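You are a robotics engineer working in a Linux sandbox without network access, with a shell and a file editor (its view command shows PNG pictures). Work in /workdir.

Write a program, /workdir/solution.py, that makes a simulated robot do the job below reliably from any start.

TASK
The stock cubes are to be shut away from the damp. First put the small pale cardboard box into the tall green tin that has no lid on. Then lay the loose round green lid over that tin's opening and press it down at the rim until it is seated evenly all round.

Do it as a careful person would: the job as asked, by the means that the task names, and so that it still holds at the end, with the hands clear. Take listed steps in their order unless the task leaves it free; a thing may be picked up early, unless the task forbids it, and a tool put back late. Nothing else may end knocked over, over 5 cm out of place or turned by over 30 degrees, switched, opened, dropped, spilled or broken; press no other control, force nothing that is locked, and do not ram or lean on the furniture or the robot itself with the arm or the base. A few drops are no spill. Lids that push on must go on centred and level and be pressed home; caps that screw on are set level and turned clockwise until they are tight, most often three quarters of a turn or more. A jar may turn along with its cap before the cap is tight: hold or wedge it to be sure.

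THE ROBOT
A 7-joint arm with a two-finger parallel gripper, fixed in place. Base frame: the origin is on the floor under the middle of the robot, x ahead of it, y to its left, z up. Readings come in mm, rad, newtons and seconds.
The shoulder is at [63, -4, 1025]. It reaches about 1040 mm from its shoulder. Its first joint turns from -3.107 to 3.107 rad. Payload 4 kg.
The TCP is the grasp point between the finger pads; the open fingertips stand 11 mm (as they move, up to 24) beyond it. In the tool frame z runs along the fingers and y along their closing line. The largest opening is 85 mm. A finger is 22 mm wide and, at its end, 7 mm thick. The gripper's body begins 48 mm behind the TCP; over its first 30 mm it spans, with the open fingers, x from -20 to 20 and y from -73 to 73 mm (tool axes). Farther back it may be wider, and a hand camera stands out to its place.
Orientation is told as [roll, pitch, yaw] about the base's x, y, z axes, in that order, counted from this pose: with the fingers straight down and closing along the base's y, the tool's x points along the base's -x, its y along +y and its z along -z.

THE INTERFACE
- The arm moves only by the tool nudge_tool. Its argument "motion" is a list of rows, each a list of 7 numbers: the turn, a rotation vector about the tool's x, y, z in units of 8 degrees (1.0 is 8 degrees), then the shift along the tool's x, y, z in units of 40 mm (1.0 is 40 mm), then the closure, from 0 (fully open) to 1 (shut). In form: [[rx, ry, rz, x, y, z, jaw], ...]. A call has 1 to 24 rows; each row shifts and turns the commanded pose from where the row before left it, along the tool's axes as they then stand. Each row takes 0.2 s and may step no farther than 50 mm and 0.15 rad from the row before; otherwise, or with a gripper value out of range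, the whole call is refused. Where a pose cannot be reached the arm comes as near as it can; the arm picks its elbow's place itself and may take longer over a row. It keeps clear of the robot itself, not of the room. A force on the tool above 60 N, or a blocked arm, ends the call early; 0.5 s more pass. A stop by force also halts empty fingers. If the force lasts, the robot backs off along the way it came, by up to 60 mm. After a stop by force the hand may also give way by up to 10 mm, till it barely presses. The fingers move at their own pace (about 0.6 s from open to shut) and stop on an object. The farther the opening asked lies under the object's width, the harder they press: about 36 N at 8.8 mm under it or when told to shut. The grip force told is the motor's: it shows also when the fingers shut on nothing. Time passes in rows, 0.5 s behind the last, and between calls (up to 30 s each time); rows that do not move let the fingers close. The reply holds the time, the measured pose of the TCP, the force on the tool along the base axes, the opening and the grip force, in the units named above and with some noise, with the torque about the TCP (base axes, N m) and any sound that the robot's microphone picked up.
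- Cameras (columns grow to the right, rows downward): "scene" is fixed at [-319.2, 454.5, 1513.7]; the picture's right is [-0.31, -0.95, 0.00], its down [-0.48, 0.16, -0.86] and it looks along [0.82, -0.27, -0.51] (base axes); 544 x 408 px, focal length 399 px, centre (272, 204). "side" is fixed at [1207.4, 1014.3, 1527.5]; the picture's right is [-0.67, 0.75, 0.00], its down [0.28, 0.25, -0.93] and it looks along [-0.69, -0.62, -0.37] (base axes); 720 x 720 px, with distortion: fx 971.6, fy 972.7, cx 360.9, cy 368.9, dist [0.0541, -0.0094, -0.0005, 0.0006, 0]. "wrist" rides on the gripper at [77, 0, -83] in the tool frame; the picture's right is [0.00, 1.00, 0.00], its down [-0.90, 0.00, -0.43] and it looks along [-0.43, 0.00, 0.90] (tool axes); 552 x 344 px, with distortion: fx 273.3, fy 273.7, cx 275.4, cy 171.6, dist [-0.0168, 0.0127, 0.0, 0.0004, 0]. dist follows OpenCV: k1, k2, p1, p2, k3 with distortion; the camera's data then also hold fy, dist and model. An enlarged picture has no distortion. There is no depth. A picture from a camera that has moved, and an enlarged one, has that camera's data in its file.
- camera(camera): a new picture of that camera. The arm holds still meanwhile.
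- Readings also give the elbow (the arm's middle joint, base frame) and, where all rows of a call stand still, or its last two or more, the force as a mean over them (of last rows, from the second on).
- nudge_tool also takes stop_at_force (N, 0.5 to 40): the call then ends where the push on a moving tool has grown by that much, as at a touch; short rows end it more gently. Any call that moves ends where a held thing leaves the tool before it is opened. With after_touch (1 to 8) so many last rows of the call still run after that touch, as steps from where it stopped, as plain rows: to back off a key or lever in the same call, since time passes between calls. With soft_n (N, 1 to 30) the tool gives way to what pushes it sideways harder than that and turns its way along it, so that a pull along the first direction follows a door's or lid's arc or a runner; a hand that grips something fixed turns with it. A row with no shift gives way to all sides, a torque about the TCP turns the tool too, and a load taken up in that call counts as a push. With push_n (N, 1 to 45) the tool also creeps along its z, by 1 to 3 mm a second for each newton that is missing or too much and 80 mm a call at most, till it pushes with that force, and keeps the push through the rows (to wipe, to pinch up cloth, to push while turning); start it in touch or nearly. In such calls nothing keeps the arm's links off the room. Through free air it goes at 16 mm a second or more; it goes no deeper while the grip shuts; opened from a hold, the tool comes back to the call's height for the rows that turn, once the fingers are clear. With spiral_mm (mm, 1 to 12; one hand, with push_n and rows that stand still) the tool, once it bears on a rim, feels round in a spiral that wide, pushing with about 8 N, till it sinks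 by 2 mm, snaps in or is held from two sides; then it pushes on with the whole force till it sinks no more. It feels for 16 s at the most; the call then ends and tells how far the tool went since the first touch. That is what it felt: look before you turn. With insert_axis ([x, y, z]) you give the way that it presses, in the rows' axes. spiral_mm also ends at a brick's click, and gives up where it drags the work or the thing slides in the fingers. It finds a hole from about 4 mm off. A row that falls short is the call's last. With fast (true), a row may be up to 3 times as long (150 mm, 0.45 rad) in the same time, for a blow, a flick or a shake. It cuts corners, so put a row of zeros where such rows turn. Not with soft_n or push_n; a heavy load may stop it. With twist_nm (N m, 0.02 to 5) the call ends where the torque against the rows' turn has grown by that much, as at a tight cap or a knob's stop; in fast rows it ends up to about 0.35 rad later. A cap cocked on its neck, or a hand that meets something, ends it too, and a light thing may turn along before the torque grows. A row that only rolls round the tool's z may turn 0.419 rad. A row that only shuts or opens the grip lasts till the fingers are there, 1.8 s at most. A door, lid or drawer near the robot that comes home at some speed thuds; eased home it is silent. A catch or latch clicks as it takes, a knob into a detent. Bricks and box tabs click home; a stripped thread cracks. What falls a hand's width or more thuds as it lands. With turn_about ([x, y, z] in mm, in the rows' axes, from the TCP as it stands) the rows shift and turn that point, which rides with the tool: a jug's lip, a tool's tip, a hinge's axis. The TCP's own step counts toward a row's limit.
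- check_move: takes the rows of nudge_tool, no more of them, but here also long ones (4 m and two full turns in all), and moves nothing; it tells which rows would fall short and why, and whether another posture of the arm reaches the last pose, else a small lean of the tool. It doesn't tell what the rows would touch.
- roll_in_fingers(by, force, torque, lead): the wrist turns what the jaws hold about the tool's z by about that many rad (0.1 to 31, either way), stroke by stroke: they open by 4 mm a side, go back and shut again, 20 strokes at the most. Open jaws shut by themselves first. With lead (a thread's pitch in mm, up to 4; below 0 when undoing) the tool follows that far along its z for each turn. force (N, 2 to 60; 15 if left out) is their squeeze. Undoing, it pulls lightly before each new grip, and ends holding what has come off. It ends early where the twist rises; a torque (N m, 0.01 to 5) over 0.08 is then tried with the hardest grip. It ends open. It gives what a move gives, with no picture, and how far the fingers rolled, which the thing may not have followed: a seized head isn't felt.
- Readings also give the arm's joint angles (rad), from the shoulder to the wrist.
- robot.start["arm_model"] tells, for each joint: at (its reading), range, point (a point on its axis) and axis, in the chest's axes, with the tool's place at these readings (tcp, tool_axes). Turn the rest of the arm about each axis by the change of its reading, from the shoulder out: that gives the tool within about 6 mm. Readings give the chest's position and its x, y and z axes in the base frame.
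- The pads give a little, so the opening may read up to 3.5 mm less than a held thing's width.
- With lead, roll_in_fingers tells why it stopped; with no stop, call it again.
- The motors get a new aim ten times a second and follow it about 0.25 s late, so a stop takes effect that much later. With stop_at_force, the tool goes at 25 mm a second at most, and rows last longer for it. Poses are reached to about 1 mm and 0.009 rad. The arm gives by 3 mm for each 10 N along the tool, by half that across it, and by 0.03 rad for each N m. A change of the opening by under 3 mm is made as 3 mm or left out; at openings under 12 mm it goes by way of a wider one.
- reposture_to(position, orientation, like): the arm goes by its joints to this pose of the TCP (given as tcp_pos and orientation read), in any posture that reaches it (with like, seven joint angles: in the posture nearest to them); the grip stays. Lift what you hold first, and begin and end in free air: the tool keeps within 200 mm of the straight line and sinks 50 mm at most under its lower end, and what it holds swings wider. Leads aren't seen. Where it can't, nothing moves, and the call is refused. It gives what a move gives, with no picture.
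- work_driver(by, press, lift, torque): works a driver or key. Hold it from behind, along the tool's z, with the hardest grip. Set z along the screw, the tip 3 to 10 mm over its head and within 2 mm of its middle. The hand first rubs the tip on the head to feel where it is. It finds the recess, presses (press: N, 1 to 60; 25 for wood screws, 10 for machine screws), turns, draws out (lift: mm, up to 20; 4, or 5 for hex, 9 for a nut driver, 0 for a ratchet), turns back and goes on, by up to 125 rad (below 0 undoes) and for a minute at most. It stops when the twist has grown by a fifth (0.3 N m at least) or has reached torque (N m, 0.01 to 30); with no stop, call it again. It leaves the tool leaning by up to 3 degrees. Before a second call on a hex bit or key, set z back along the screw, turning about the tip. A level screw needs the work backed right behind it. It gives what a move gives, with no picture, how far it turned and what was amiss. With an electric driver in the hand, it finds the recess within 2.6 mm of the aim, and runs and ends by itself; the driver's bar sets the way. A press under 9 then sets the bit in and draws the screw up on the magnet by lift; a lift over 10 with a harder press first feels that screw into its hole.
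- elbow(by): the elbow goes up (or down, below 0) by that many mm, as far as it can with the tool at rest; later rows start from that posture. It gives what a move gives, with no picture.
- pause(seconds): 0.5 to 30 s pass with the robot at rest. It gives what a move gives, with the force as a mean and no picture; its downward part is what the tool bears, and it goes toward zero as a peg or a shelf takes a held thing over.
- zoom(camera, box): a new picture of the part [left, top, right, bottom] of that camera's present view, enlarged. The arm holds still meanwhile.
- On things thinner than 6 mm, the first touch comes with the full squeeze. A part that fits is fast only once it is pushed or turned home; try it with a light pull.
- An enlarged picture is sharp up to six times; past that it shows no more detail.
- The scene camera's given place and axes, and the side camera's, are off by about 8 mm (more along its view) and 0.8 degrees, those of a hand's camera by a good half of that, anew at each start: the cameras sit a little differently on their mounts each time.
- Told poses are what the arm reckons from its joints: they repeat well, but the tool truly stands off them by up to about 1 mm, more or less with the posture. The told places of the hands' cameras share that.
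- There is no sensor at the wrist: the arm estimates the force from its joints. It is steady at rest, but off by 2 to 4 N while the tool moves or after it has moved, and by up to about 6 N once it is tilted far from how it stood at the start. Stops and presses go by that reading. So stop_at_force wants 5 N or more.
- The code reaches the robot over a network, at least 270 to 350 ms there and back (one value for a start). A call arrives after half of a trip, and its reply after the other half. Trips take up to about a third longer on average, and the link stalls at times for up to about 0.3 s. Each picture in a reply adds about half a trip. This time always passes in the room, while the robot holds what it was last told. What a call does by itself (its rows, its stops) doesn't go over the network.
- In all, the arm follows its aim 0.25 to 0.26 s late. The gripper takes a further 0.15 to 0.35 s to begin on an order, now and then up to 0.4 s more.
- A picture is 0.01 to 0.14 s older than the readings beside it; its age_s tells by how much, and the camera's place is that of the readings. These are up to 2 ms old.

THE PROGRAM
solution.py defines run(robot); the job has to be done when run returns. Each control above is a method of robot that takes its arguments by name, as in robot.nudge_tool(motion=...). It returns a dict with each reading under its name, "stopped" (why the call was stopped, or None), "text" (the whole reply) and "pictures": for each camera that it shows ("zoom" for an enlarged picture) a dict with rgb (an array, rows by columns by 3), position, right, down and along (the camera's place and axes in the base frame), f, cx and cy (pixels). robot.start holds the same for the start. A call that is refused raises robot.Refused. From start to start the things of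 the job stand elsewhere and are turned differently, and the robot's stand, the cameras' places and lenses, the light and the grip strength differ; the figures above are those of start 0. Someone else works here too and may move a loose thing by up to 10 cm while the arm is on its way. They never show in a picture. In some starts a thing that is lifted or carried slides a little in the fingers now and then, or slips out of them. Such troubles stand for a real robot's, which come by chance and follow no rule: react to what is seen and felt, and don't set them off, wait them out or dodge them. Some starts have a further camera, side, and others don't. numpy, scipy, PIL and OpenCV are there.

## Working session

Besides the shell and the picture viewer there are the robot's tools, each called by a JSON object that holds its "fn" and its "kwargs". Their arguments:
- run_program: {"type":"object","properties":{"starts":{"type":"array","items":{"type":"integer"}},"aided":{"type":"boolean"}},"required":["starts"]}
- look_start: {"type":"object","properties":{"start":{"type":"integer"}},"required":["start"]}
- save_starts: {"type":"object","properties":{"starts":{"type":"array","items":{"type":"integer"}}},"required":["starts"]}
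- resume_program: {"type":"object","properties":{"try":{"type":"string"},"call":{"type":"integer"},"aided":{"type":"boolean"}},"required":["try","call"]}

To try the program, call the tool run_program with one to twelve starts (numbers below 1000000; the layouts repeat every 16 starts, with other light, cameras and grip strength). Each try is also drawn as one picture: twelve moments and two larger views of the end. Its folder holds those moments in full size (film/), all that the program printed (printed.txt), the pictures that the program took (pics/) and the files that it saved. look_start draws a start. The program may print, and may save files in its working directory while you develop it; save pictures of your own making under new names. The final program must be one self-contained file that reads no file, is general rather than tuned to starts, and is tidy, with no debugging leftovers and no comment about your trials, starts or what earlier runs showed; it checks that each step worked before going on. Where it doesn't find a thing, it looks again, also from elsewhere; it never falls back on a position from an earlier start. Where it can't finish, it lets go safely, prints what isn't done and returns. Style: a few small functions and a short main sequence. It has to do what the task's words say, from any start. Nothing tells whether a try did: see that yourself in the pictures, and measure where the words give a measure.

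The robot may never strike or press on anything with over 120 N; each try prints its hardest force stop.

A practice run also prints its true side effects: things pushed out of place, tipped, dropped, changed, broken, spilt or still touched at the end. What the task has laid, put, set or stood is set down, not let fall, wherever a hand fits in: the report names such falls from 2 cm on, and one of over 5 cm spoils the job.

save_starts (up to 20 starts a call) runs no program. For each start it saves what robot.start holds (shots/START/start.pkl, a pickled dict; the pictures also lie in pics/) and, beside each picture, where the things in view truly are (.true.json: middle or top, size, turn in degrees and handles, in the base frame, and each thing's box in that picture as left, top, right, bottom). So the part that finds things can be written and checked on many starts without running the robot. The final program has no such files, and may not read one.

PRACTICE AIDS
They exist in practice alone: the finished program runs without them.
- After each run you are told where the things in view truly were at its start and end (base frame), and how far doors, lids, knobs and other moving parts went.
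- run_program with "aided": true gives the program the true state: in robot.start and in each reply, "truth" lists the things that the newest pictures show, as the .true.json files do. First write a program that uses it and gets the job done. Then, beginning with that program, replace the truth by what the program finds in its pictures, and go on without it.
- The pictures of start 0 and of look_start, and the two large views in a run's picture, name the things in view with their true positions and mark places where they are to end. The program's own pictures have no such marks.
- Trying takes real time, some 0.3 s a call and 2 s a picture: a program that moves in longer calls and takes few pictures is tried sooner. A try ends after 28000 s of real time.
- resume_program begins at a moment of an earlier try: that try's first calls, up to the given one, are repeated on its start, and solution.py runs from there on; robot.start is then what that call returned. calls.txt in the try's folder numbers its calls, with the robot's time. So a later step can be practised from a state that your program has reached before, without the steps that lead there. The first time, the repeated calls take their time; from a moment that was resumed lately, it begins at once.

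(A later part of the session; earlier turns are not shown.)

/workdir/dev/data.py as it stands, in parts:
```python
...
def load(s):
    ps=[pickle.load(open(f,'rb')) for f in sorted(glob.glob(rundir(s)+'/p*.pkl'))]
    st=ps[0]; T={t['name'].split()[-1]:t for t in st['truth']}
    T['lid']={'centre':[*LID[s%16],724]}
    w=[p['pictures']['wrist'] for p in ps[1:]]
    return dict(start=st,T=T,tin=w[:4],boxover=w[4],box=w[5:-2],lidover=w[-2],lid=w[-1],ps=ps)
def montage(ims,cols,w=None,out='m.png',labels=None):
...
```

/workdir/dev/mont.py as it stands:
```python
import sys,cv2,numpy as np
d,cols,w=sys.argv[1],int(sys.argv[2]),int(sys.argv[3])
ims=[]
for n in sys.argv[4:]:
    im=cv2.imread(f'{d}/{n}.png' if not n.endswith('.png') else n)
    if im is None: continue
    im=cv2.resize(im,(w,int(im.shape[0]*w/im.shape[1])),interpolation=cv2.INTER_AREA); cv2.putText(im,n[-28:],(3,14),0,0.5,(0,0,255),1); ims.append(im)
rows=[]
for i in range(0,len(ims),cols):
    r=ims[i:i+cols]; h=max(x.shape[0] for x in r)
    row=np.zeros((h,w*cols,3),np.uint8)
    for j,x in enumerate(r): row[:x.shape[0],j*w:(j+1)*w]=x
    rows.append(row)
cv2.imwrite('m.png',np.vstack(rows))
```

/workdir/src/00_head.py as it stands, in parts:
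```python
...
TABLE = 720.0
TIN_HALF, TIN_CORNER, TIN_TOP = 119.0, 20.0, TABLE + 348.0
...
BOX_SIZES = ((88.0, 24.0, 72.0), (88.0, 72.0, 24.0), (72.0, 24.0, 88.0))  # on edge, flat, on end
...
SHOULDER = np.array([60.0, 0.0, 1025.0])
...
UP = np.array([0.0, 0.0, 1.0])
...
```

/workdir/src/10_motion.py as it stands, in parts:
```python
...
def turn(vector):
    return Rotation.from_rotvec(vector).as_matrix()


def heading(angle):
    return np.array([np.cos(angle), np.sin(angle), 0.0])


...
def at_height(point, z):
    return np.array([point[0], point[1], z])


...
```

View /workdir/m.png

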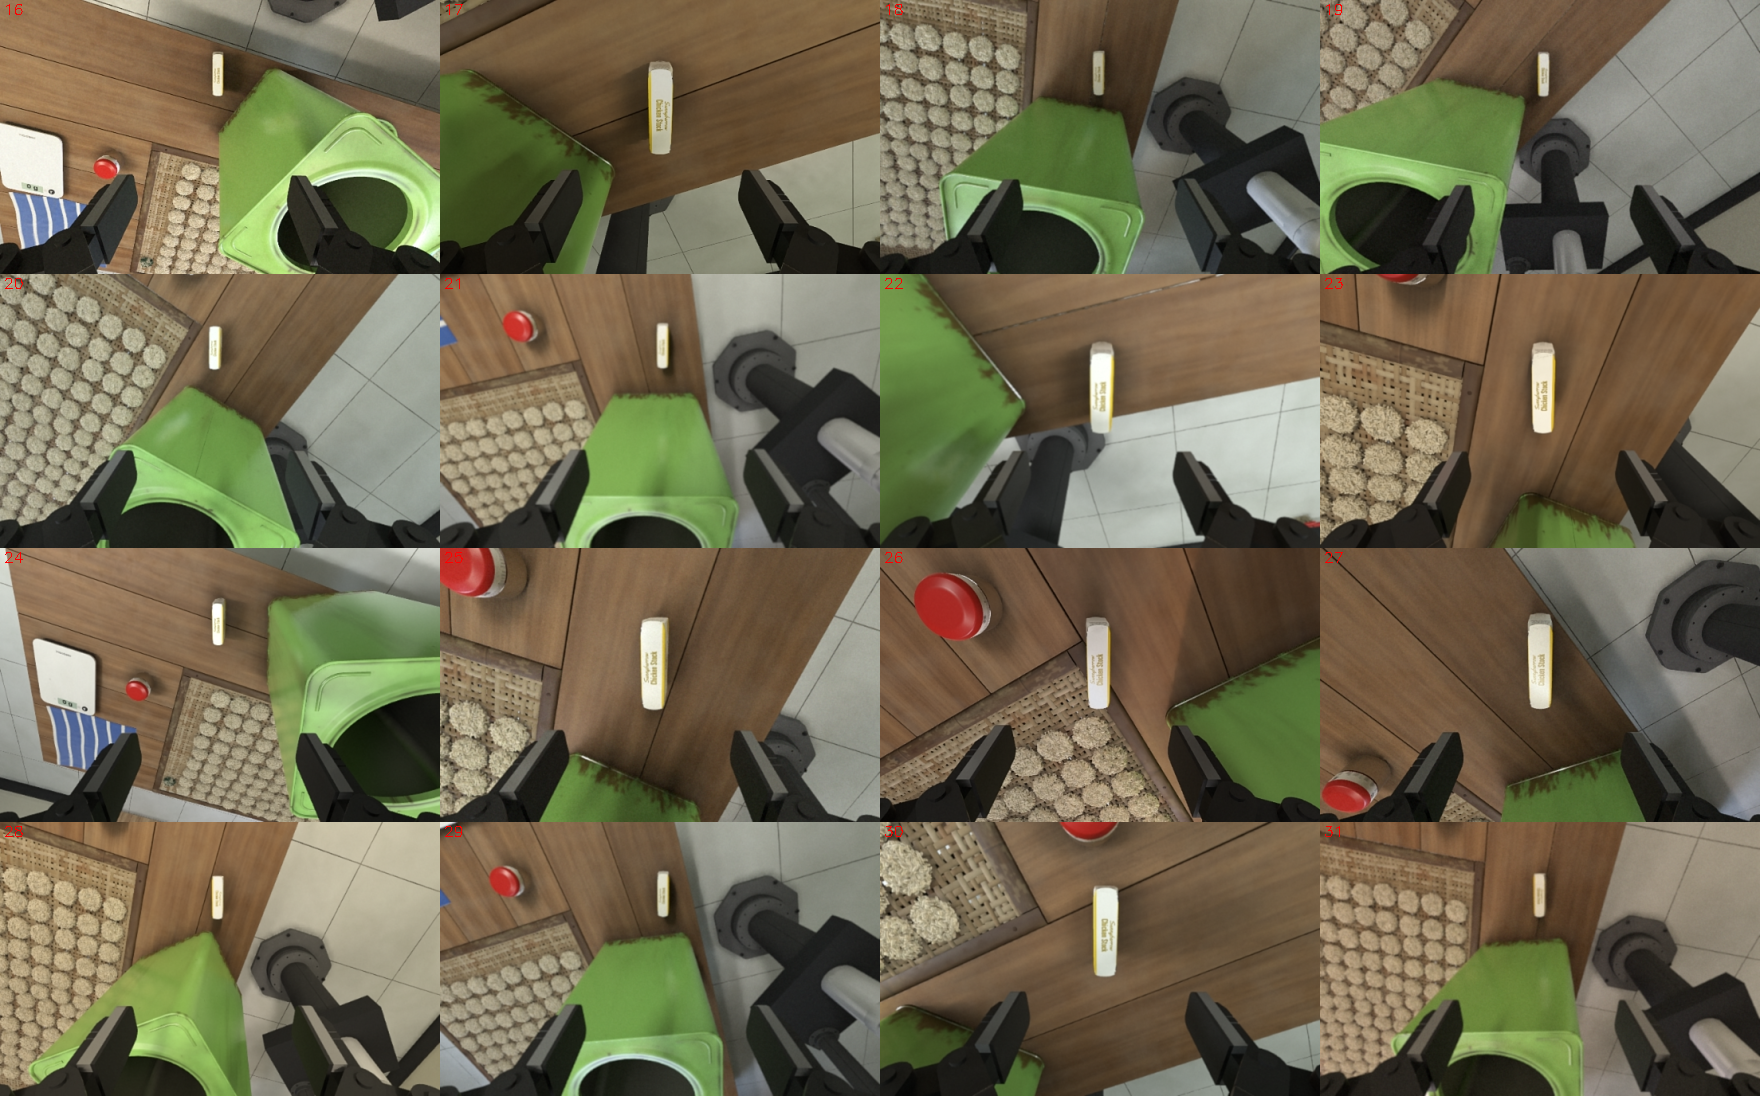

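View /workdir/m2.png

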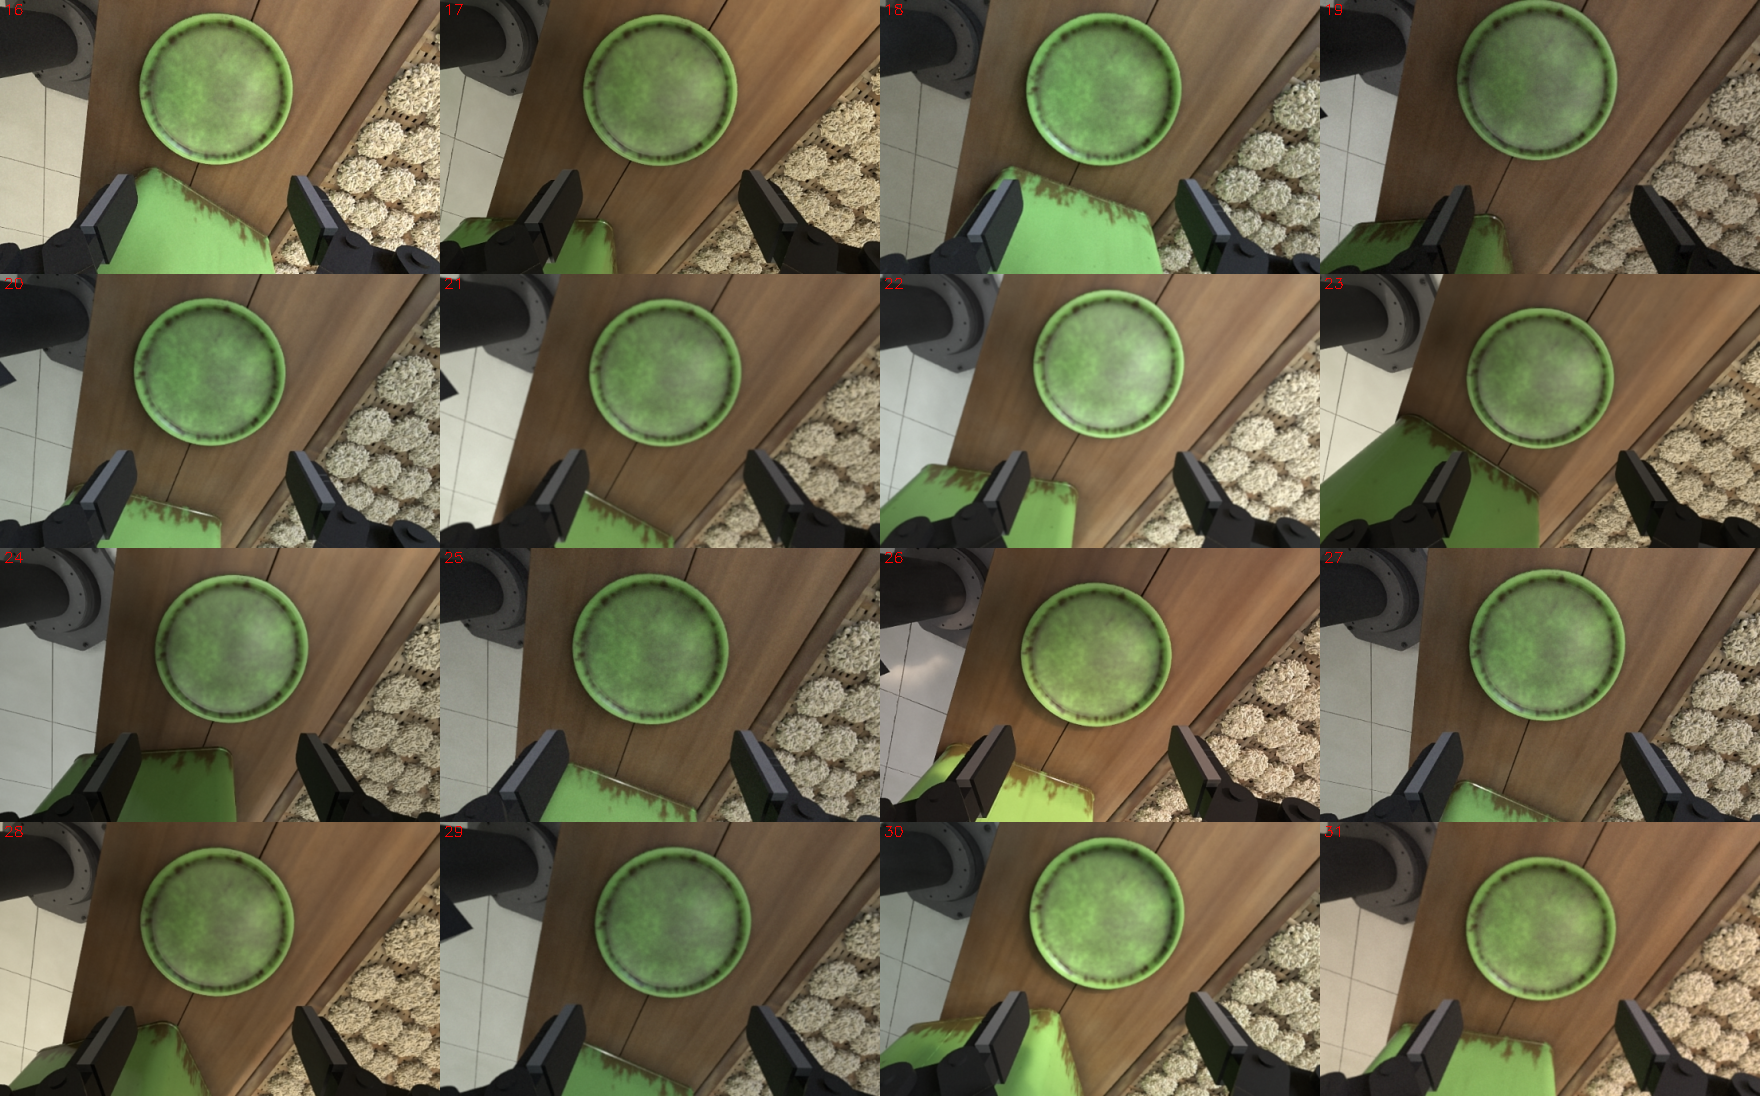

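View /workdir/m3.png

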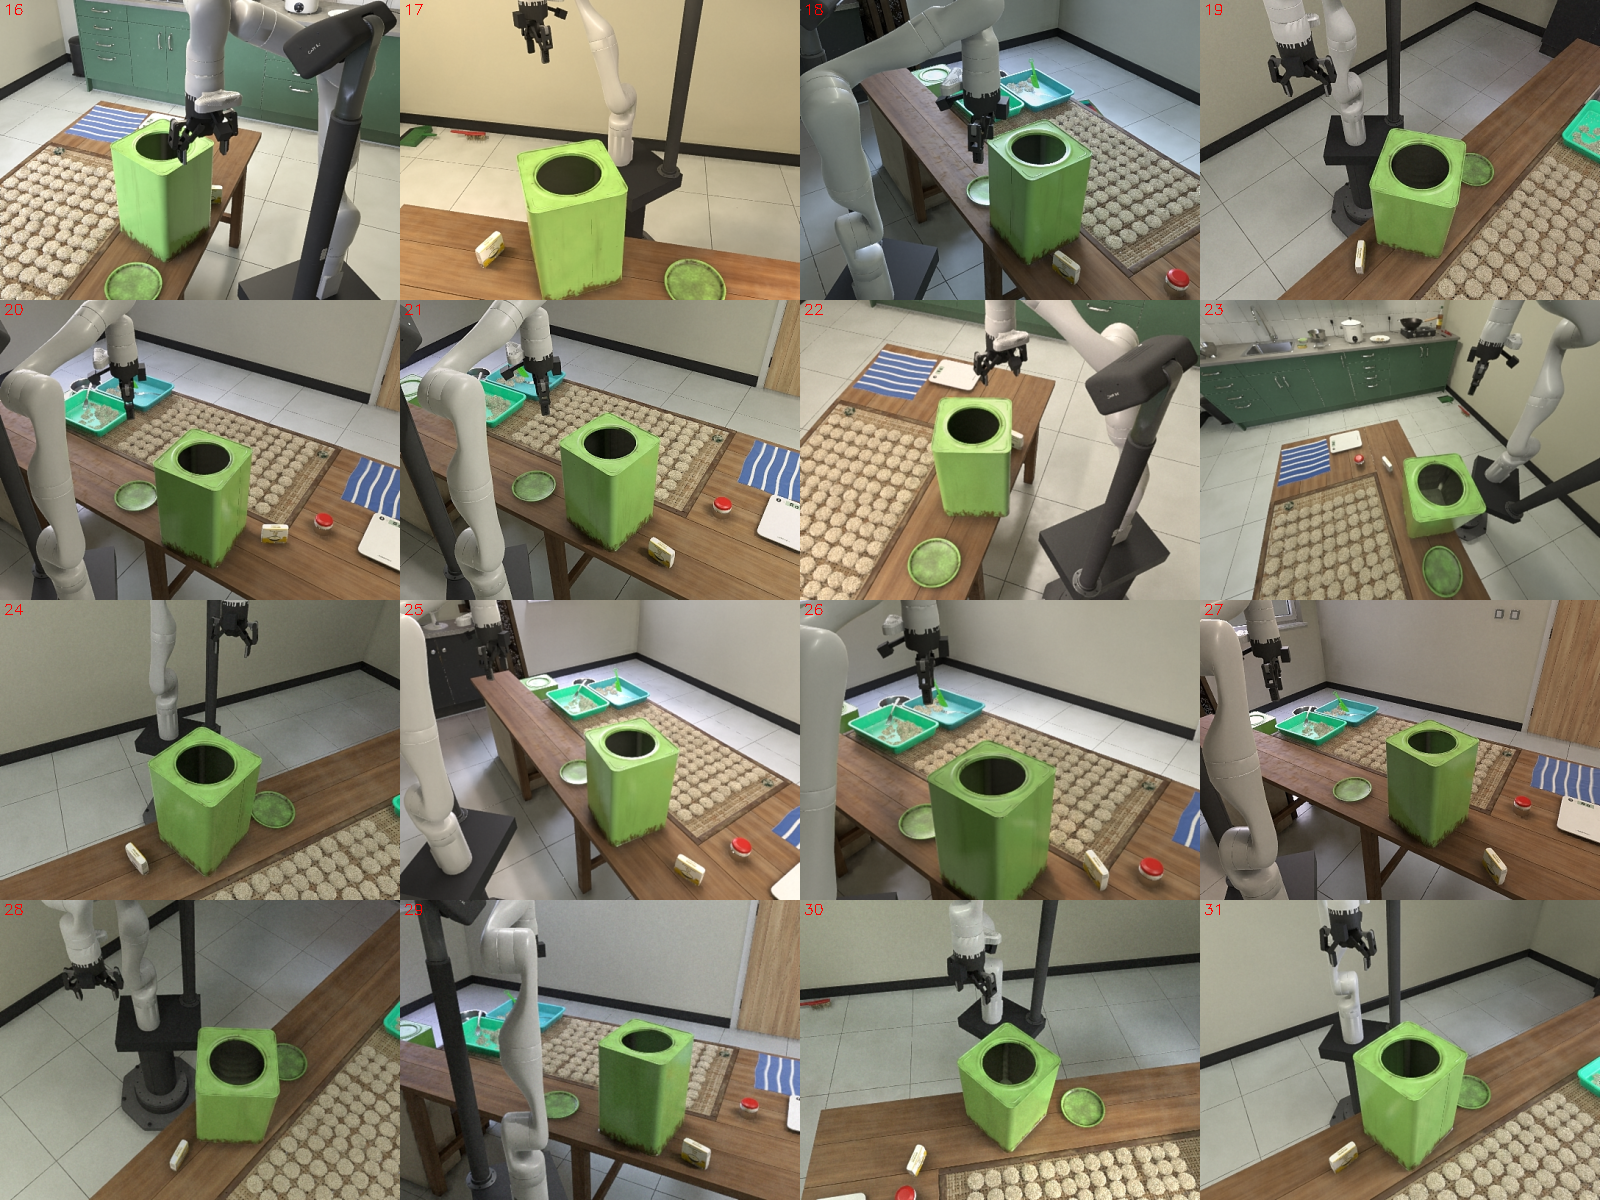

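```bash
cd /workdir && ls runs/007_start12/*.pkl runs/008_start12/*.pkl runs/006_start12/*.pkl; cat dev/e5.py dev/m3.py
```

```text
runs/006_start12/s0.pkl
runs/006_start12/s1.pkl
runs/006_start12/w0.pkl
runs/006_start12/w1.pkl
runs/006_start12/w2.pkl
runs/006_start12/w3.pkl
runs/006_start12/w4.pkl
runs/006_start12/w5.pkl
runs/007_start12/a00.pkl
runs/007_start12/a01.pkl
runs/007_start12/a02.pkl
runs/007_start12/a03.pkl
runs/007_start12/a04.pkl
runs/007_start12/a10.pkl
runs/007_start12/a11.pkl
runs/007_start12/a12.pkl
runs/007_start12/a13.pkl
runs/007_start12/a14.pkl
runs/007_start12/s01.pkl
runs/007_start12/s03.pkl
runs/007_start12/s11.pkl
runs/007_start12/s13.pkl
runs/007_start12/w0.pkl
runs/008_start12/s3.pkl
runs/008_start12/s4.pkl
runs/008_start12/s5.pkl
runs/008_start12/w1.pkl
runs/008_start12/w2.pkl
runs/008_start12/w3.pkl
runs/008_start12/w4.pkl
runs/008_start12/w5.pkl
def run(robot):
    a = Arm(robot)
    lid = np.array([255, 537.]); tin = np.array([462, 310.])
    az = azim(lid); u = np.array([np.cos(az), np.sin(az)])
    yaw = az - np.pi / 2; R = rot(yaw)
    g = lid - 82 * u
    travel(a, [*g, 1130], yaw); a.grip(28)
    a.go([*g, 790], R)
    a.go([*g, 748], R, step=8)
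    a.grip(0, 6)
    a.go(a.p + [0, 0, 50], R, step=10)
    travel(a, [*g, 1140], yaw, 0.1); must(a, [*g, 1140])
    c, n = lidpose(a.snap('w1'), 1, 19); showtruth(a)
    az = azim(tin); yaw = az - np.pi / 2
    Rt = rot(yaw); Rl = Rot.align_vectors([[0, 0, -1]], [Rt @ n])[0].as_matrix() @ Rt
    P = np.array([*tin, 1110]) - Rl @ c
    a.go(P, Rl); a.snap('w2'); showtruth(a)
    a.go(P - [0, 0, 30], Rl, step=10); a.snap('w3'); showtruth(a)
    a.zoom('s3', 'side', [*tin, 1070], 110)
    probe(a, 'lay', 16); a.snap('w4'); showtruth(a)
    a.zoom('s4', 'side', [*tin, 1070], 110)
    print(heard(a.grip(20))); a.go(a.p + [0, 0, 30], Rl, step=10); a.snap('w5'); showtruth(a)
    a.zoom('s5', 'side', [*tin, 1070], 110)
    a.grip(0)
import sys; sys.path.insert(0,'dev')
from base import *
from scipy.optimize import least_squares
from scipy.ndimage import map_coordinates, gaussian_filter1d
def edges(c,C,r0,r1,g):
    an=np.radians(np.arange(0,360,4)); rs=np.arange(r0,r1,0.1)
    P=np.stack([C[0]+np.cos(an)[:,None]*rs,C[1]+np.sin(an)[:,None]*rs,np.full((len(an),len(rs)),C[2])],-1)
    uv=project(c,P.reshape(-1,3)).reshape(len(an),len(rs),2)
    pr=map_coordinates(g,[uv[...,1],uv[...,0]],order=1,mode='nearest')
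    dd=gaussian_filter1d(pr,5,axis=1,order=1); j=dd.argmax(1)
    return uv[np.arange(len(an)),j]
obs=[]
for n in ('004_start12/w_lid0','004_start12/w_lid1','004_start12/w_lid2'):
    c=pickle.load(open('runs/'+n+'.pkl','rb')); im=c['rgb'].astype(float)
    obs.append((1,c,edges(c,[254,535,730],70,95,im[...,0]-im[...,1])))
for n in ['005_start12/w_tin%d'%k for k in range(4)]+['005_start12/w_box7','003_start12/w_tin1']:
    c=pickle.load(open('runs/'+n+'.pkl','rb')); im=c['rgb'].astype(float)
    obs.append((0,c,edges(c,[462,310,1060],62,90,im[...,1])))
    print(((c['position']-c['tcp'])@c['R']).round(2),(np.array([c['right'],c['down'],c['along']])@c['R']).round(4).ravel())
def fix(c,x):
    A=np.array([c['right'],c['down'],c['along']]).T
    A2=A@Rot.from_rotvec(x[3:6]).as_matrix()
    return dict(c,position=c['position']+A@x[:3],right=A2[:,0],down=A2[:,1],along=A2[:,2])
def res(x):
    out=[]
    for k,c,e in obs:
        C=x[6+4*k:10+4*k]; c2=fix(c,x)
        out.append((np.linalg.norm(onz(c2,e,C[2])[:,:2]-C[:2],axis=1)-C[3])*273/(c2['position'][2]-C[2]))
    return np.concatenate(out+[x[:3]/4*0.3,x[3:6]/0.008*0.3,[(x[12]-731)/1]])
s=least_squares(res,[0]*6+[462,310,1060,78,254,535,731,83],loss='cauchy',f_scale=0.5,x_scale=[1]*3+[.005]*3+[1]*8)
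print(s.x[:3].round(2),np.degrees(s.x[3:6]).round(2),s.x[6:].round(2),np.median(abs(s.fun)))
print(np.sqrt(np.diag(np.linalg.inv(s.jac.T@s.jac))).round(3)*0.5)
print([np.median(abs(s.fun[90*i:90*i+90])).round(2) for i in range(len(obs))])
```

```bash
cd /workdir && python dev/mont.py runs/008_start12 2 700 w1 w2 w4 w5
```

```text
(no output)
```

View /workdir/m.png

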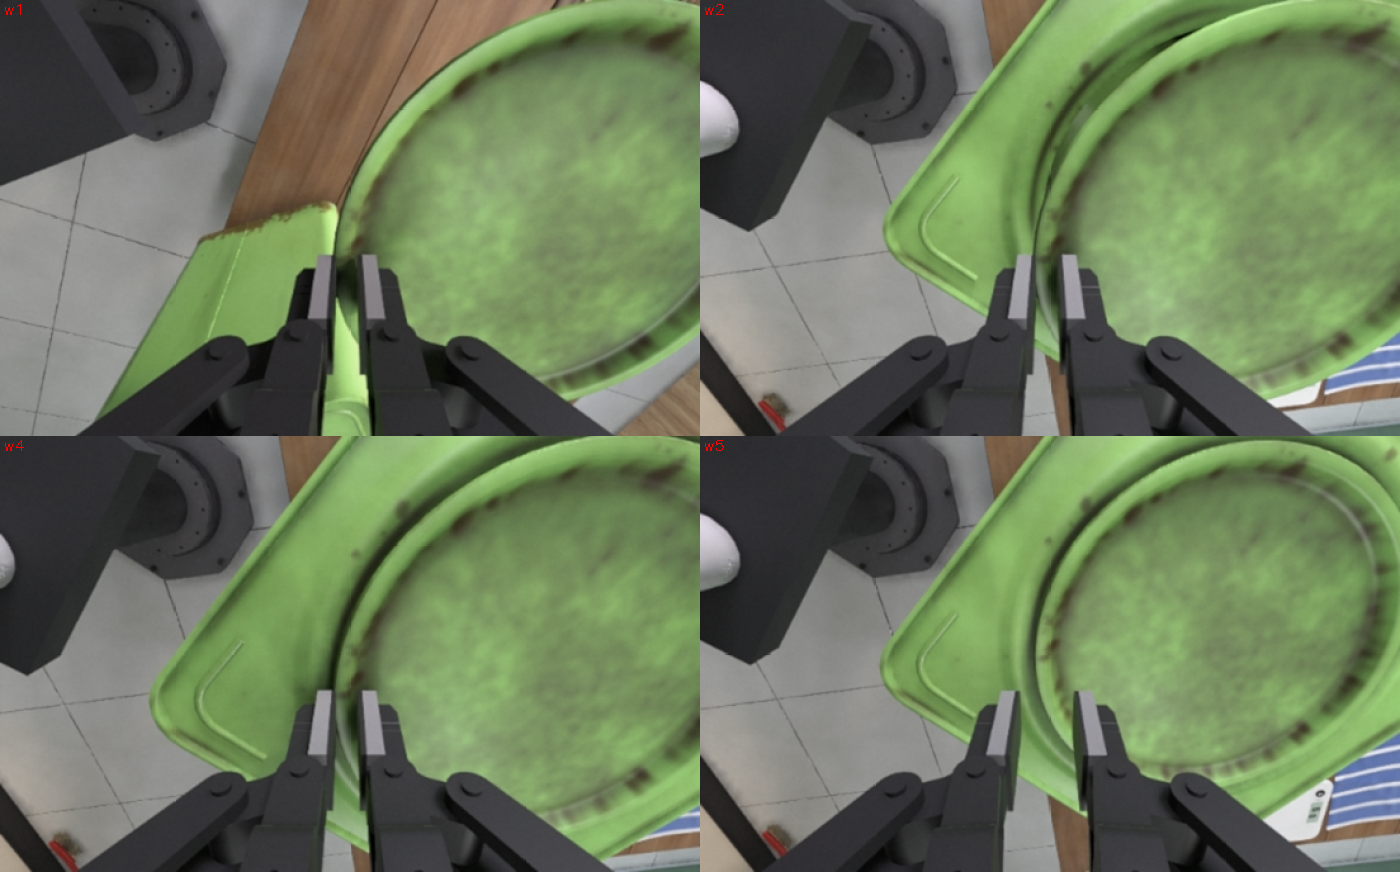

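```bash
cd /workdir && cat > src/20_seeing.py <<'EOF'

# ---------------------------------------------------------------- seeing

def remounted(picture, mount):
    """The picture with its camera shifted and turned by the measured error of its mount."""
    axes = np.column_stack([picture["right"], picture["down"], picture["along"]])
    right, down, along = (axes @ turn(mount[3:])).T
    return dict(picture, position=picture["position"] + axes @ mount[:3], right=right, down=down, along=along)


def lens(picture):
    matrix = np.array([[picture["f"], 0, picture["cx"]], [0, picture.get("fy", picture["f"]), picture["cy"]], [0, 0, 1.0]])
    return matrix, np.array(picture.get("dist", np.zeros(5)), float)


def camera_axes(picture):
    return np.array([picture["right"], picture["down"], picture["along"]], float)


def sample(picture, image, points):
    """The image's values where the points show in it; NaN for those out of view."""
    local = (points - picture["position"]) @ camera_axes(picture).T
    flat = local[..., :2] / np.maximum(local[..., 2:], 1e-6)
    matrix, (k1, k2, p1, p2, k3) = lens(picture)
    x, y = np.moveaxis(np.clip(flat, -1.5, 1.5), -1, 0)
    r2 = x * x + y * y
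    scale = 1 + k1 * r2 + k2 * r2 ** 2 + k3 * r2 ** 3
    column = matrix[0, 2] + matrix[0, 0] * (x * scale + 2 * p1 * x * y + p2 * (r2 + 2 * x * x))
    row = matrix[1, 2] + matrix[1, 1] * (y * scale + 2 * p2 * x * y + p1 * (r2 + 2 * y * y))
    return ndimage.map_coordinates(image, [row, column], order=1, cval=np.nan)


def channels(picture):
    return np.moveaxis(np.log(cv2.GaussianBlur(picture["rgb"].astype(np.float32), (0, 0), 0.7) + 20), -1, 0)


def paint(picture):
    """High on the lit green paint, low in the dark of the tin and on all that is not green."""
    red, green, blue = np.exp(channels(picture))
    return (green - (red + blue) / 2) / 100


def greenness(picture):
    red, green, _ = channels(picture)
    return green - red


def paleness(picture):
    _, green, blue = channels(picture)
    return (green + blue) / 2


def spokes(count, normal=UP):
    first = np.cross([0.0, 1.0, 0.0], normal)
    first /= np.linalg.norm(first)
    angles = np.linspace(0, 2 * np.pi, count, endpoint=False)[:, None]
    return np.cos(angles) * first + np.sin(angles) * np.cross(normal, first)


def circle_edges(picture, image, centre, radius, span, normal=UP):
    """Sight lines, in the camera's axes, to where the image falls most steeply outward near a circle."""
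    directions, radii = spokes(120, normal), radius + np.arange(-span - 3, span + 3, 0.2)
    profiles = sample(picture, image, centre + directions[:, None] * radii[:, None])
    falls = np.nan_to_num(-ndimage.gaussian_filter1d(profiles, 3, order=1))[:, 15:-15]
    points = centre + directions * radii[15 + falls.argmax(1), None]
    clear = falls.max(1) > 0.3 * np.percentile(falls.max(1), 85)
    return (points[clear] - picture["position"]) @ camera_axes(picture).T


def distances(picture, sights, centre, normal=UP):
    """How far from the centre the sight lines cross its plane."""
    rays = sights @ camera_axes(picture)
    offset = picture["position"] - centre
    return np.linalg.norm(offset - rays * (offset @ normal / (rays @ normal))[:, None], axis=1)
EOF
cat > dev/lib.py <<'EOF'
import glob
exec(''.join(open(f).read() for f in sorted(glob.glob('src/*.py'))))
from data import *
EOF
cat > dev/t_cal.py <<'EOF'
import sys; sys.path.insert(0,'dev')
from lib import *
D={s:load(s) for s in range(16,32)}
def dark(p): return -channels(p)[1]
def lin(p): return -np.exp(channels(p)[1])/100
feat={'log':dark,'lin':lin,'paint':lambda p:-paint(p)}[sys.argv[1]]
E={}
for s,d in D.items():
    c=np.array([*d['T']['tin']['centre'][:2],1060.])
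    E[s]=[circle_edges(p,feat(p),c,81,10) for p in d['tin']]
def fit(s,Ru,Rl,depth):
    d=D[s]
    def res(x):
        out=[]
        for p,e in zip(d['tin'],E[s]):
            q=remounted(p,x[3:]); out.append(np.maximum(distances(q,e,x[:3])-Ru,distances(q,e,x[:3]-depth*UP)-Rl))
        return np.r_[np.concatenate(out),x[3:6]/4,x[6:]/0.008]
    return optimize.least_squares(res,[*d['T']['tin']['centre'][:2],1068,0,0,0,0,0,0],loss='cauchy',f_scale=0.5,x_scale=[1]*6+[.005]*3)
if __name__=='__main__':
  for par in eval(sys.argv[2]):
    R={s:fit(s,*par) for s in D}
    X=np.array([np.r_[R[s].x[:2]-D[s]['T']['tin']['centre'][:2],R[s].x[2]-(D[s]['T']['tin']['centre'][2]+174),R[s].x[3:6],np.degrees(R[s].x[6:])] for s in D])
    ok=[D[s]['T']['tin']['tilt']==0 for s in D]
    print(par,'cost',round(sum(r.cost for r in R.values())),'mean',X[ok].mean(0).round(2),'std',X[ok].std(0).round(2))
  if len(sys.argv)>3:
    for s,x in zip(D,X): print(s,x.round(2),np.median(abs(R[s].fun)).round(2),(abs(R[s].fun)<1).mean().round(2),len(R[s].fun))
EOF
for f in log lin paint; do echo $f; python dev/t_cal.py $f "[(90,81.3,9),(81.3,81.3,9),(82.5,81.3,9),(81.3,90,9)]"; done
```

```text
log
(90, 81.3, 9) cost 762 mean [-0.32  0.25 -2.75 -0.36 -1.27 -0.25 -0.11 -0.09  0.5 ] std [0.6  0.78 5.63 4.   3.99 4.01 0.34 0.78 1.74]
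(81.3, 81.3, 9) cost 755 mean [-0.32  0.25 -2.9  -0.46 -1.39 -0.11 -0.12 -0.06  0.43] std [0.59 0.78 5.74 3.81 4.05 4.09 0.34 0.69 1.5 ]
(82.5, 81.3, 9) cost 762 mean [-0.32  0.25 -2.75 -0.36 -1.27 -0.25 -0.11 -0.09  0.5 ] std [0.6  0.78 5.63 4.   3.99 4.01 0.34 0.78 1.74]
(81.3, 90, 9) cost 766 mean [ -0.25   0.29 -12.29   1.01  -1.     0.47  -0.07  -0.58   1.73] std [0.62 0.76 5.91 7.97 3.95 5.14 0.39 2.42 6.  ]
lin
(90, 81.3, 9) cost 1175 mean [-0.19  0.28  2.78 -0.15 -0.32 -1.79 -0.04 -0.08  0.06] std [0.71 0.76 7.85 3.2  5.1  4.62 0.42 0.3  0.3 ]
(81.3, 81.3, 9) cost 1179 mean [-0.2   0.28  2.72 -0.17 -0.35 -1.73 -0.04 -0.08  0.06] std [0.71 0.76 7.86 3.21 5.07 4.65 0.42 0.3  0.31]
(82.5, 81.3, 9) cost 1176 mean [-0.19  0.28  2.78 -0.15 -0.32 -1.79 -0.04 -0.08  0.06] std [0.71 0.76 7.85 3.2  5.1  4.62 0.42 0.3  0.3 ]
(81.3, 90, 9) cost 1168 mean [-0.25  0.3  -7.49 -0.53 -1.11 -0.32 -0.05  0.01  0.07] std [0.61 0.78 6.23 3.11 3.13 2.61 0.4  0.26 0.3 ]
paint
(90, 81.3, 9) cost 762 mean [-0.24  0.3  -2.28 -0.8  -1.39 -0.04 -0.12  0.08 -0.02] std [0.6  0.8  4.71 3.07 3.44 4.48 0.32 0.3  0.07]
(81.3, 81.3, 9) cost 749 mean [-0.24  0.3  -2.57 -0.84 -1.58  0.23 -0.14  0.09 -0.02] std [0.6  0.8  5.02 3.07 3.61 4.61 0.33 0.31 0.07]
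(82.5, 81.3, 9) cost 762 mean [-0.24  0.3  -2.28 -0.8  -1.39 -0.04 -0.12  0.08 -0.02] std [0.6  0.8  4.71 3.07 3.44 4.48 0.32 0.3  0.07]
(81.3, 90, 9) cost 762 mean [ -0.24   0.3  -11.28  -0.8   -1.39  -0.04  -0.12   0.08  -0.02] std [0.6  0.8  4.71 3.07 3.44 4.48 0.32 0.3  0.07]
```

```bash
cd /workdir && cat >> src/20_seeing.py <<'EOF'


def circle(radius):
    return radius * spokes(36), spokes(36)


def rectangle(length, width, yaw):
    """Points on a rectangle's sides, and the outward direction at each."""
    points, normals = [], []
    for side, (half, span) in enumerate([(length / 2, width), (width / 2, length)] * 2):
        outward, along = heading(yaw + side * np.pi / 2), heading(yaw + (side + 1) * np.pi / 2)
        for share in np.linspace(-0.35, 0.35, min(7, int(span / 12))):
            points.append(half * outward + share * span * along)
            normals.append(outward)
    return np.array(points), np.array(normals)


def best_match(picture, image, outlines, near, reach, cell, margin):
    """Slide level outlines about a place: (score, middle, index) of the one that the image falls across best."""
    size, rim = int(reach / cell), int((np.abs([points for points, _ in outlines]).max() + margin) / cell) + 2
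    steps = np.arange(-size - rim, size + rim + 1) * cell
    grid = near + np.stack(np.meshgrid(steps, steps, [0.0], indexing="ij"), -1)[:, :, 0]
    top_view = sample(picture, image, grid).astype(np.float32)

    def window(offset):
        i, j = rim + np.rint(offset[:2] / cell).astype(int)
        return top_view[i:i + 2 * size + 1, j:j + 2 * size + 1]

    matches = []
    for index, (points, normals) in enumerate(outlines):
        falls = np.nan_to_num([window(p - margin * n) - window(p + margin * n) for p, n in zip(points, normals)])
        scores = falls.mean(0) - falls.std(0) / 2
        i, j = np.unravel_index(scores.argmax(), scores.shape)
        matches.append((float(scores[i, j]), grid[rim + i, rim + j], index))
    return max(matches, key=lambda match: match[0])
EOF
cat > dev/t_find.py <<'EOF'
import sys,time; sys.path.insert(0,'dev')
from lib import *
D={s:load(s) for s in range(16,32)}
S={s:pickle.load(open(f'shots/{s}/start.pkl','rb')) for s in range(16)}
t=time.time()
for s,d in D.items():
    c=at_height(d['T']['tin']['centre'],TIN_TOP); row=[]
    for p in [d['start']['pictures']['scene'],S[s-16]['pictures']['scene'],d['start']['pictures'].get('side'),d['start']['pictures']['wrist'],d['tin'][0],d['tin'][1],d['boxover'],d['lidover']]:
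        if p is None: row.append('   --     '); continue
        sc,m,_=best_match(p,-paint(p),[circle(81)],at_height(SHOULDER,TIN_TOP),850,5,12)
        row.append('%.2f/%4.0f '%(sc,np.linalg.norm(m-c)))
    print(s,*row)
print(time.time()-t)
for s,d in D.items():
    c=at_height(d['T']['lid']['centre'],727); row=[]
    for p in [d['lidover'],d['lid'],d['start']['pictures']['scene'],d['boxover'],d['box'][0],d['tin'][0],d['tin'][1]]:
        sc,m,_=best_match(p,greenness(p),[circle(86)],at_height(SHOULDER,727),850,4,5)
        row.append('%.2f/%4.0f '%(sc,np.linalg.norm(m-c)))
    print(s,*row)
EOF
python dev/t_find.py
```

```text
16 0.19/  25  0.36/  10  0.13/ 104  0.17/  13  0.53/   4  0.50/   7  0.03/  39  0.06/  54 
17 0.58/   8  0.56/   7  0.24/   8  0.19/   8  0.52/   4  0.44/   8  0.03/  25  0.03/  33 
18 0.34/  42  0.29/  22  0.21/  53  0.20/  12  0.45/   4  0.43/   4  0.03/  59  0.05/  47 
19 0.54/   7  0.52/  27  0.18/  26  0.17/   8  0.39/   8  0.52/   8  0.04/  30  0.09/   8 
20 0.45/  20  0.34/  17  0.26/  12  0.59/   5  0.51/   1  0.56/   6  0.06/  21  0.10/  20 
21 0.47/   7  0.29/  25  0.07/ 335  0.50/   8  0.47/   4  0.47/   3  0.06/  37  0.08/  15 
22 0.44/  11  0.53/  19  0.17/  31  0.48/   3  0.52/   2  0.49/   2  0.04/  69  0.08/  13 
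23 0.52/  12  0.20/  25  0.34/   7  0.05/  16  0.44/   1  0.44/   4  0.05/  38  0.06/  13 
24 0.52/  17  0.55/   2  0.39/  20  0.26/   2  0.47/   6  0.51/   5  0.01/   6  0.02/  41 
25 0.43/  33  0.49/   6  0.24/  27  0.03/ 263  0.43/   6  0.46/  12  0.03/  55  0.03/ 171 
26 0.29/  33  0.54/   4  0.26/   2  0.28/   2  0.38/   2  0.37/   8  0.04/  11  0.06/  13 
27 0.27/  36  0.35/   9  0.22/   9  0.03/ 348  0.40/   7  0.40/   5  0.06/   5  0.02/ 168 
28 0.46/   6  0.37/  24  0.21/  31  0.05/  13  0.45/   5  0.54/   9  0.04/  21  0.06/  18 
29 0.35/  17  0.44/  27  0.21/  18  0.15/   6  0.41/  11  0.45/   7  0.04/  62  0.05/   9 
30 0.54/   8  0.37/  36  0.28/  17  0.42/   9  0.49/  12  0.43/   4  0.05/  27  0.04/  20 
31 0.51/  20  0.55/   9  0.19/  19  0.29/   2  0.41/   2  0.48/   3  0.03/  63  0.03/  52 
15.993305206298828
16 0.34/   3  0.39/   3  0.15/  15  0.02/ 296  0.02/ 282  0.03/ 679  0.03/ 660 
17 0.12/   4  0.36/   8  0.15/   7  0.02/ 410  0.02/ 416  0.02/ 630  0.02/ 602 
18 0.35/   1  0.41/   1  0.03/  30  0.02/ 293  0.02/ 286  0.04/ 660  0.03/ 624 
19 0.13/   5  0.29/   8  0.10/   6  0.03/ 397  0.03/ 397  0.04/  11  0.02/ 151 
20 0.15/   7  0.38/   7  0.10/  17  0.02/ 353  0.02/ 351  0.04/ 691  0.04/ 627 
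21 0.14/   2  0.39/   2  0.22/  10  0.02/ 387  0.02/ 359  0.04/ 732  0.03/   2 
22 0.25/   5  0.28/   1  0.26/   9  0.02/ 375  0.02/ 375  0.03/ 634  0.04/ 594 
23 0.30/   1  0.30/   1  0.26/  13  0.02/ 282  0.02/ 282  0.04/ 611  0.03/ 649 
24 0.33/   6  0.37/   6  0.14/  17  0.02/ 320  0.02/ 318  0.01/ 686  0.03/ 559 
25 0.17/   5  0.36/   5  0.05/  20  0.02/ 365  0.02/ 346  0.03/ 455  0.02/ 311 
26 0.20/   6  0.38/   7  0.07/  36  0.03/ 305  0.02/ 349  0.04/ 681  0.04/ 639 
27 0.10/   3  0.36/   3  0.18/  30  0.02/ 417  0.03/ 388  0.03/ 536  0.10/   5 
28 0.25/   5  0.39/   5  0.11/   5  0.02/ 350  0.02/ 353  0.04/ 147  0.01/  98 
29 0.12/   7  0.27/   5  0.09/  24  0.02/ 243  0.03/ 358  0.03/ 440  0.03/   9 
30 0.34/   8  0.39/   8  0.26/   5  0.02/ 362  0.02/ 365  0.03/ 554  0.03/ 594 
31 0.32/   1  0.38/   1  0.08/  35  0.03/ 337  0.02/ 336  0.04/ 648  0.04/ 592 
```

```bash
cd /workdir && cat > dev/t_box.py <<'EOF'
import sys,time; sys.path.insert(0,'dev')
from lib import *
D={s:load(s) for s in range(16,32)}
def lin(p):
    r,g,b=np.exp(channels(p)); return (g+b)/2/100
def mn(p):
    r,g,b=np.exp(channels(p)); return np.minimum(r,g)/100
def rgmin(p):
    r,g,b=np.exp(channels(p)); return (np.minimum(r,g)+b/2)/150
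feat={'log':paleness,'lin':lin,'mn':mn,'rg':rgmin}[sys.argv[1]]
t=time.time()
YAWS=np.radians(np.arange(0,180,10))
for s,d in D.items():
    c=np.array(d['T']['box']['centre']); row=[]
    for p in [d['boxover'],d['box'][0],d['box'][-1],d['lidover'],d['lid'],d['tin'][0]]:
        im=feat(p); o=p['position']; r=[]
        for L,W,H in BOX_SIZES[:2]:
            sc,m,k=best_match(p,im,[rectangle(L,W,y) for y in YAWS],at_height(o,TABLE+H),400,4,8)
            r.append('%.2f/%3.0f'%(sc,np.linalg.norm((m-c)[:2])))
        row.append(' '.join(r)+' |')
    print(s,*row)
print(time.time()-t)
EOF
python dev/t_box.py rg; python dev/t_box.py log
```

```text
16 1.04/ 11 0.29/  2 | 1.50/  3 0.29/391 | 1.50/  3 0.29/391 | 0.49/ 53 0.41/105 | 0.69/485 0.46/504 | 0.39/527 0.31/534 |
17 1.18/  6 0.22/ 20 | 1.20/  5 0.25/ 23 | 1.09/  6 0.28/161 | 0.49/146 0.33/ 62 | 0.62/636 0.27/545 | 0.36/581 0.28/153 |
18 1.02/  6 0.27/371 | 1.02/  4 0.22/205 | 1.02/  4 0.22/205 | 0.58/ 52 0.33/708 | 0.54/451 0.37/490 | 0.38/265 0.23/509 |
19 1.52/  5 0.29/ 16 | 1.33/  8 0.27/ 15 | 1.33/  8 0.27/ 15 | 0.39/133 0.33/362 | 0.41/435 0.32/485 | 0.39/405 0.29/216 |
20 1.22/  3 0.40/452 | 1.33/  7 0.38/ 31 | 1.33/  7 0.38/ 31 | 0.38/636 0.32/389 | 0.62/508 0.37/511 | 0.29/150 0.21/521 |
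21 1.35/  6 0.35/  8 | 1.43/  6 0.29/365 | 1.43/  6 0.29/365 | 0.58/129 0.27/352 | 0.47/614 0.63/491 | 0.31/124 0.19/557 |
22 1.32/  2 0.41/301 | 1.31/  4 0.42/318 | 1.20/  2 0.30/281 | 0.43/ 63 0.31/486 | 0.45/644 0.64/630 | 0.44/432 0.23/623 |
23 1.40/  5 0.31/ 21 | 1.46/  2 0.35/ 27 | 1.35/  2 0.30/265 | 0.40/282 0.39/243 | 0.65/588 0.41/544 | 0.31/394 0.22/556 |
24 1.58/  8 0.33/ 12 | 1.53/  2 0.28/ 30 | 1.53/  2 0.28/ 30 | 0.45/ 18 0.28/ 15 | 0.39/345 0.29/505 | 0.30/163 0.23/538 |
25 1.29/  4 0.28/ 27 | 1.26/  4 0.29/ 32 | 1.45/  4 0.29/257 | 0.36/263 0.26/493 | 0.43/609 0.36/585 | 0.43/546 0.23/594 |
26 1.18/  6 0.27/ 29 | 1.10/  6 0.25/ 38 | 1.00/  5 0.24/ 55 | 0.34/553 0.33/462 | 0.52/549 0.33/556 | 0.51/253 0.24/415 |
27 0.91/  4 0.19/ 20 | 1.12/  4 0.27/ 27 | 1.23/  5 0.28/ 31 | 0.32/179 0.25/674 | 0.49/676 0.38/695 | 0.31/591 0.20/647 |
28 1.49/  5 0.30/ 24 | 1.54/  7 0.31/ 26 | 1.54/  7 0.31/ 26 | 0.57/149 0.52/ 86 | 0.57/560 0.38/488 | 0.37/691 0.22/302 |
29 1.16/ 10 0.28/421 | 1.47/  6 0.29/ 14 | 1.47/  6 0.29/ 14 | 0.29/113 0.23/352 | 0.44/585 0.43/481 | 0.30/170 0.23/577 |
30 0.65/  6 0.22/224 | 1.39/ 10 0.29/ 16 | 1.31/  7 0.23/339 | 0.42/261 0.38/487 | 0.57/644 0.35/518 | 0.40/627 0.28/560 |
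31 1.33/  4 0.27/ 29 | 1.18/  4 0.25/ 20 | 1.18/  4 0.25/ 20 | 0.43/118 0.28/505 | 0.44/583 0.41/558 | 0.31/485 0.19/570 |
36.178709983825684
16 0.78/ 11 0.23/ 10 | 1.09/  3 0.20/ 26 | 1.09/  3 0.20/ 26 | 0.53/ 53 0.24/397 | 0.44/485 0.30/500 | 0.37/245 0.21/534 |
17 0.95/  6 0.25/445 | 0.93/  5 0.21/428 | 0.89/  6 0.28/291 | 0.40/178 0.24/ 62 | 0.58/636 0.24/545 | 0.26/146 0.19/153 |
18 1.01/  6 0.27/379 | 1.01/  4 0.24/392 | 1.01/  4 0.24/392 | 0.69/ 52 0.23/458 | 0.42/451 0.31/490 | 0.48/265 0.16/576 |
19 1.11/  5 0.21/ 16 | 1.09/  8 0.25/335 | 1.09/  8 0.25/335 | 0.34/ 80 0.28/362 | 0.42/538 0.28/485 | 0.30/400 0.20/216 |
20 0.72/  3 0.39/452 | 0.88/  7 0.28/ 31 | 0.88/  7 0.28/ 31 | 0.26/229 0.23/389 | 0.50/508 0.34/540 | 0.23/110 0.15/520 |
21 0.85/  4 0.25/428 | 1.02/  6 0.28/332 | 1.02/  6 0.28/332 | 0.43/ 97 0.20/358 | 0.41/614 0.47/491 | 0.22/385 0.15/413 |
22 0.89/  2 0.35/301 | 0.91/  2 0.37/318 | 0.80/  2 0.24/285 | 0.58/ 58 0.20/486 | 0.34/523 0.41/630 | 0.40/231 0.17/171 |
23 0.96/  5 0.23/ 21 | 0.98/  2 0.26/ 27 | 0.92/  2 0.24/265 | 0.39/242 0.33/243 | 0.61/588 0.29/544 | 0.26/394 0.17/117 |
24 1.08/  8 0.22/ 12 | 0.97/  2 0.17/208 | 0.97/  2 0.17/208 | 0.44/ 43 0.22/398 | 0.47/486 0.29/505 | 0.24/168 0.15/149 |
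25 0.92/  4 0.22/ 28 | 0.88/  4 0.22/ 29 | 0.95/  4 0.25/257 | 0.45/263 0.23/493 | 0.35/609 0.33/585 | 0.28/ 80 0.14/595 |
26 0.83/  6 0.20/151 | 0.81/  6 0.28/458 | 0.72/  5 0.23/264 | 0.28/552 0.24/462 | 0.39/548 0.32/556 | 0.31/253 0.17/415 |
27 0.77/553 0.20/547 | 0.97/  4 0.24/ 27 | 0.94/  2 0.22/ 34 | 0.46/179 0.21/576 | 0.40/676 0.31/677 | 0.31/189 0.13/647 |
28 1.06/  5 0.21/ 24 | 1.06/  7 0.22/ 26 | 1.06/  7 0.22/ 26 | 0.36/149 0.36/ 86 | 0.59/560 0.33/586 | 0.39/691 0.16/306 |
29 0.89/ 10 0.31/420 | 1.17/  6 0.29/344 | 1.17/  6 0.29/344 | 0.30/486 0.20/478 | 0.44/586 0.40/484 | 0.23/212 0.15/577 |
30 0.48/  6 0.22/493 | 0.98/  8 0.21/ 15 | 0.89/  7 0.25/347 | 0.61/261 0.27/487 | 0.45/643 0.28/518 | 0.43/229 0.18/559 |
31 1.00/  4 0.23/423 | 0.97/  4 0.23/436 | 0.97/  4 0.23/436 | 0.50/118 0.20/407 | 0.33/583 0.31/558 | 0.42/244 0.16/570 |
43.55683493614197
```

```bash
cd /workdir && cat > dev/t_yel.py <<'EOF'
import sys,time; sys.path.insert(0,'dev')
from lib import *
D={s:load(s) for s in range(16,32)}
def yel(p):
    r,g,b=np.exp(channels(p))-20; return np.minimum(r,g)-b-1.5*abs(g-0.9*r)
crops=[]
for s,d in D.items():
    c=np.array(d['T']['box']['centre']); row=[]
    for k,p in enumerate([d['boxover'],d['box'][0],d['box'][-1],d['lidover'],d['lid'],d['tin'][0]]):
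        im=yel(p); m=np.zeros(im.shape,np.uint8)
        l=(c+[0,0,20]-p['position'])@camera_axes(p).T; u=l[:2]/l[2]*p['f']+[p['cx'],p['cy']]
        cv2.circle(m,tuple(int(x) for x in u),int(65*p['f']/l[2]),1,-1)
        row.append('%3.0f %3.0f |'%(np.sort(im[m>0])[-5] if m.sum()>9 else 0,np.sort(im[m==0])[-5]))
        if k<2: crops.append(cv2.resize(cv2.getRectSubPix(p['rgb'],(80,80),tuple(u)),(200,200),interpolation=cv2.INTER_CUBIC))
    print(s,*row)
montage(crops,8)
EOF
python dev/t_yel.py
```

```text
16  66  49 |  61  51 |  61  51 |   0  55 |   0  43 |  14  64 |
17  59  38 |  63  39 | 110  35 |   4  51 |   0  43 |   5  58 |
18  46  30 |  42  30 |  42  30 |  -6  30 |   0  32 |   5  37 |
19  59  35 |  60  32 |  60  32 |   7  43 |   0  28 |   0  37 |
20  60  36 |  57  37 |  57  37 | -33  41 |   0  32 |  -0  49 |
21  57  42 |  65  38 |  65  38 |   0  43 |   0  31 |   3  42 |
22  54  40 |  56  35 | 117  35 |  -1  52 |   0  38 |   1  40 |
23  65  43 |  61  44 |  98  37 |   8  40 |   0  43 |  47  40 |
24  61  35 |  60  37 |  60  37 |   2  35 |   0  33 |   2  36 |
25  60  32 |  61  31 | 107  36 | -13  35 |   0  30 |  39  41 |
26  61  46 |  56  42 |  75  40 | -11  63 |   0  68 |   5  47 |
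27  65  34 |  52  32 |  83  31 |   0  36 |   0  33 |  32  39 |
28  74  48 |  64  48 |  64  48 |   9  52 |   0  42 |   0  53 |
29  51  34 |  68  33 |  68  33 |  -4  38 |   0  25 |   0  38 |
30  59  38 |  66  40 | 111  36 | -11  53 |   0  59 |  32  35 |
31  50  49 |  44  40 |  44  40 |   6  57 |   0  47 |  11  48 |
```

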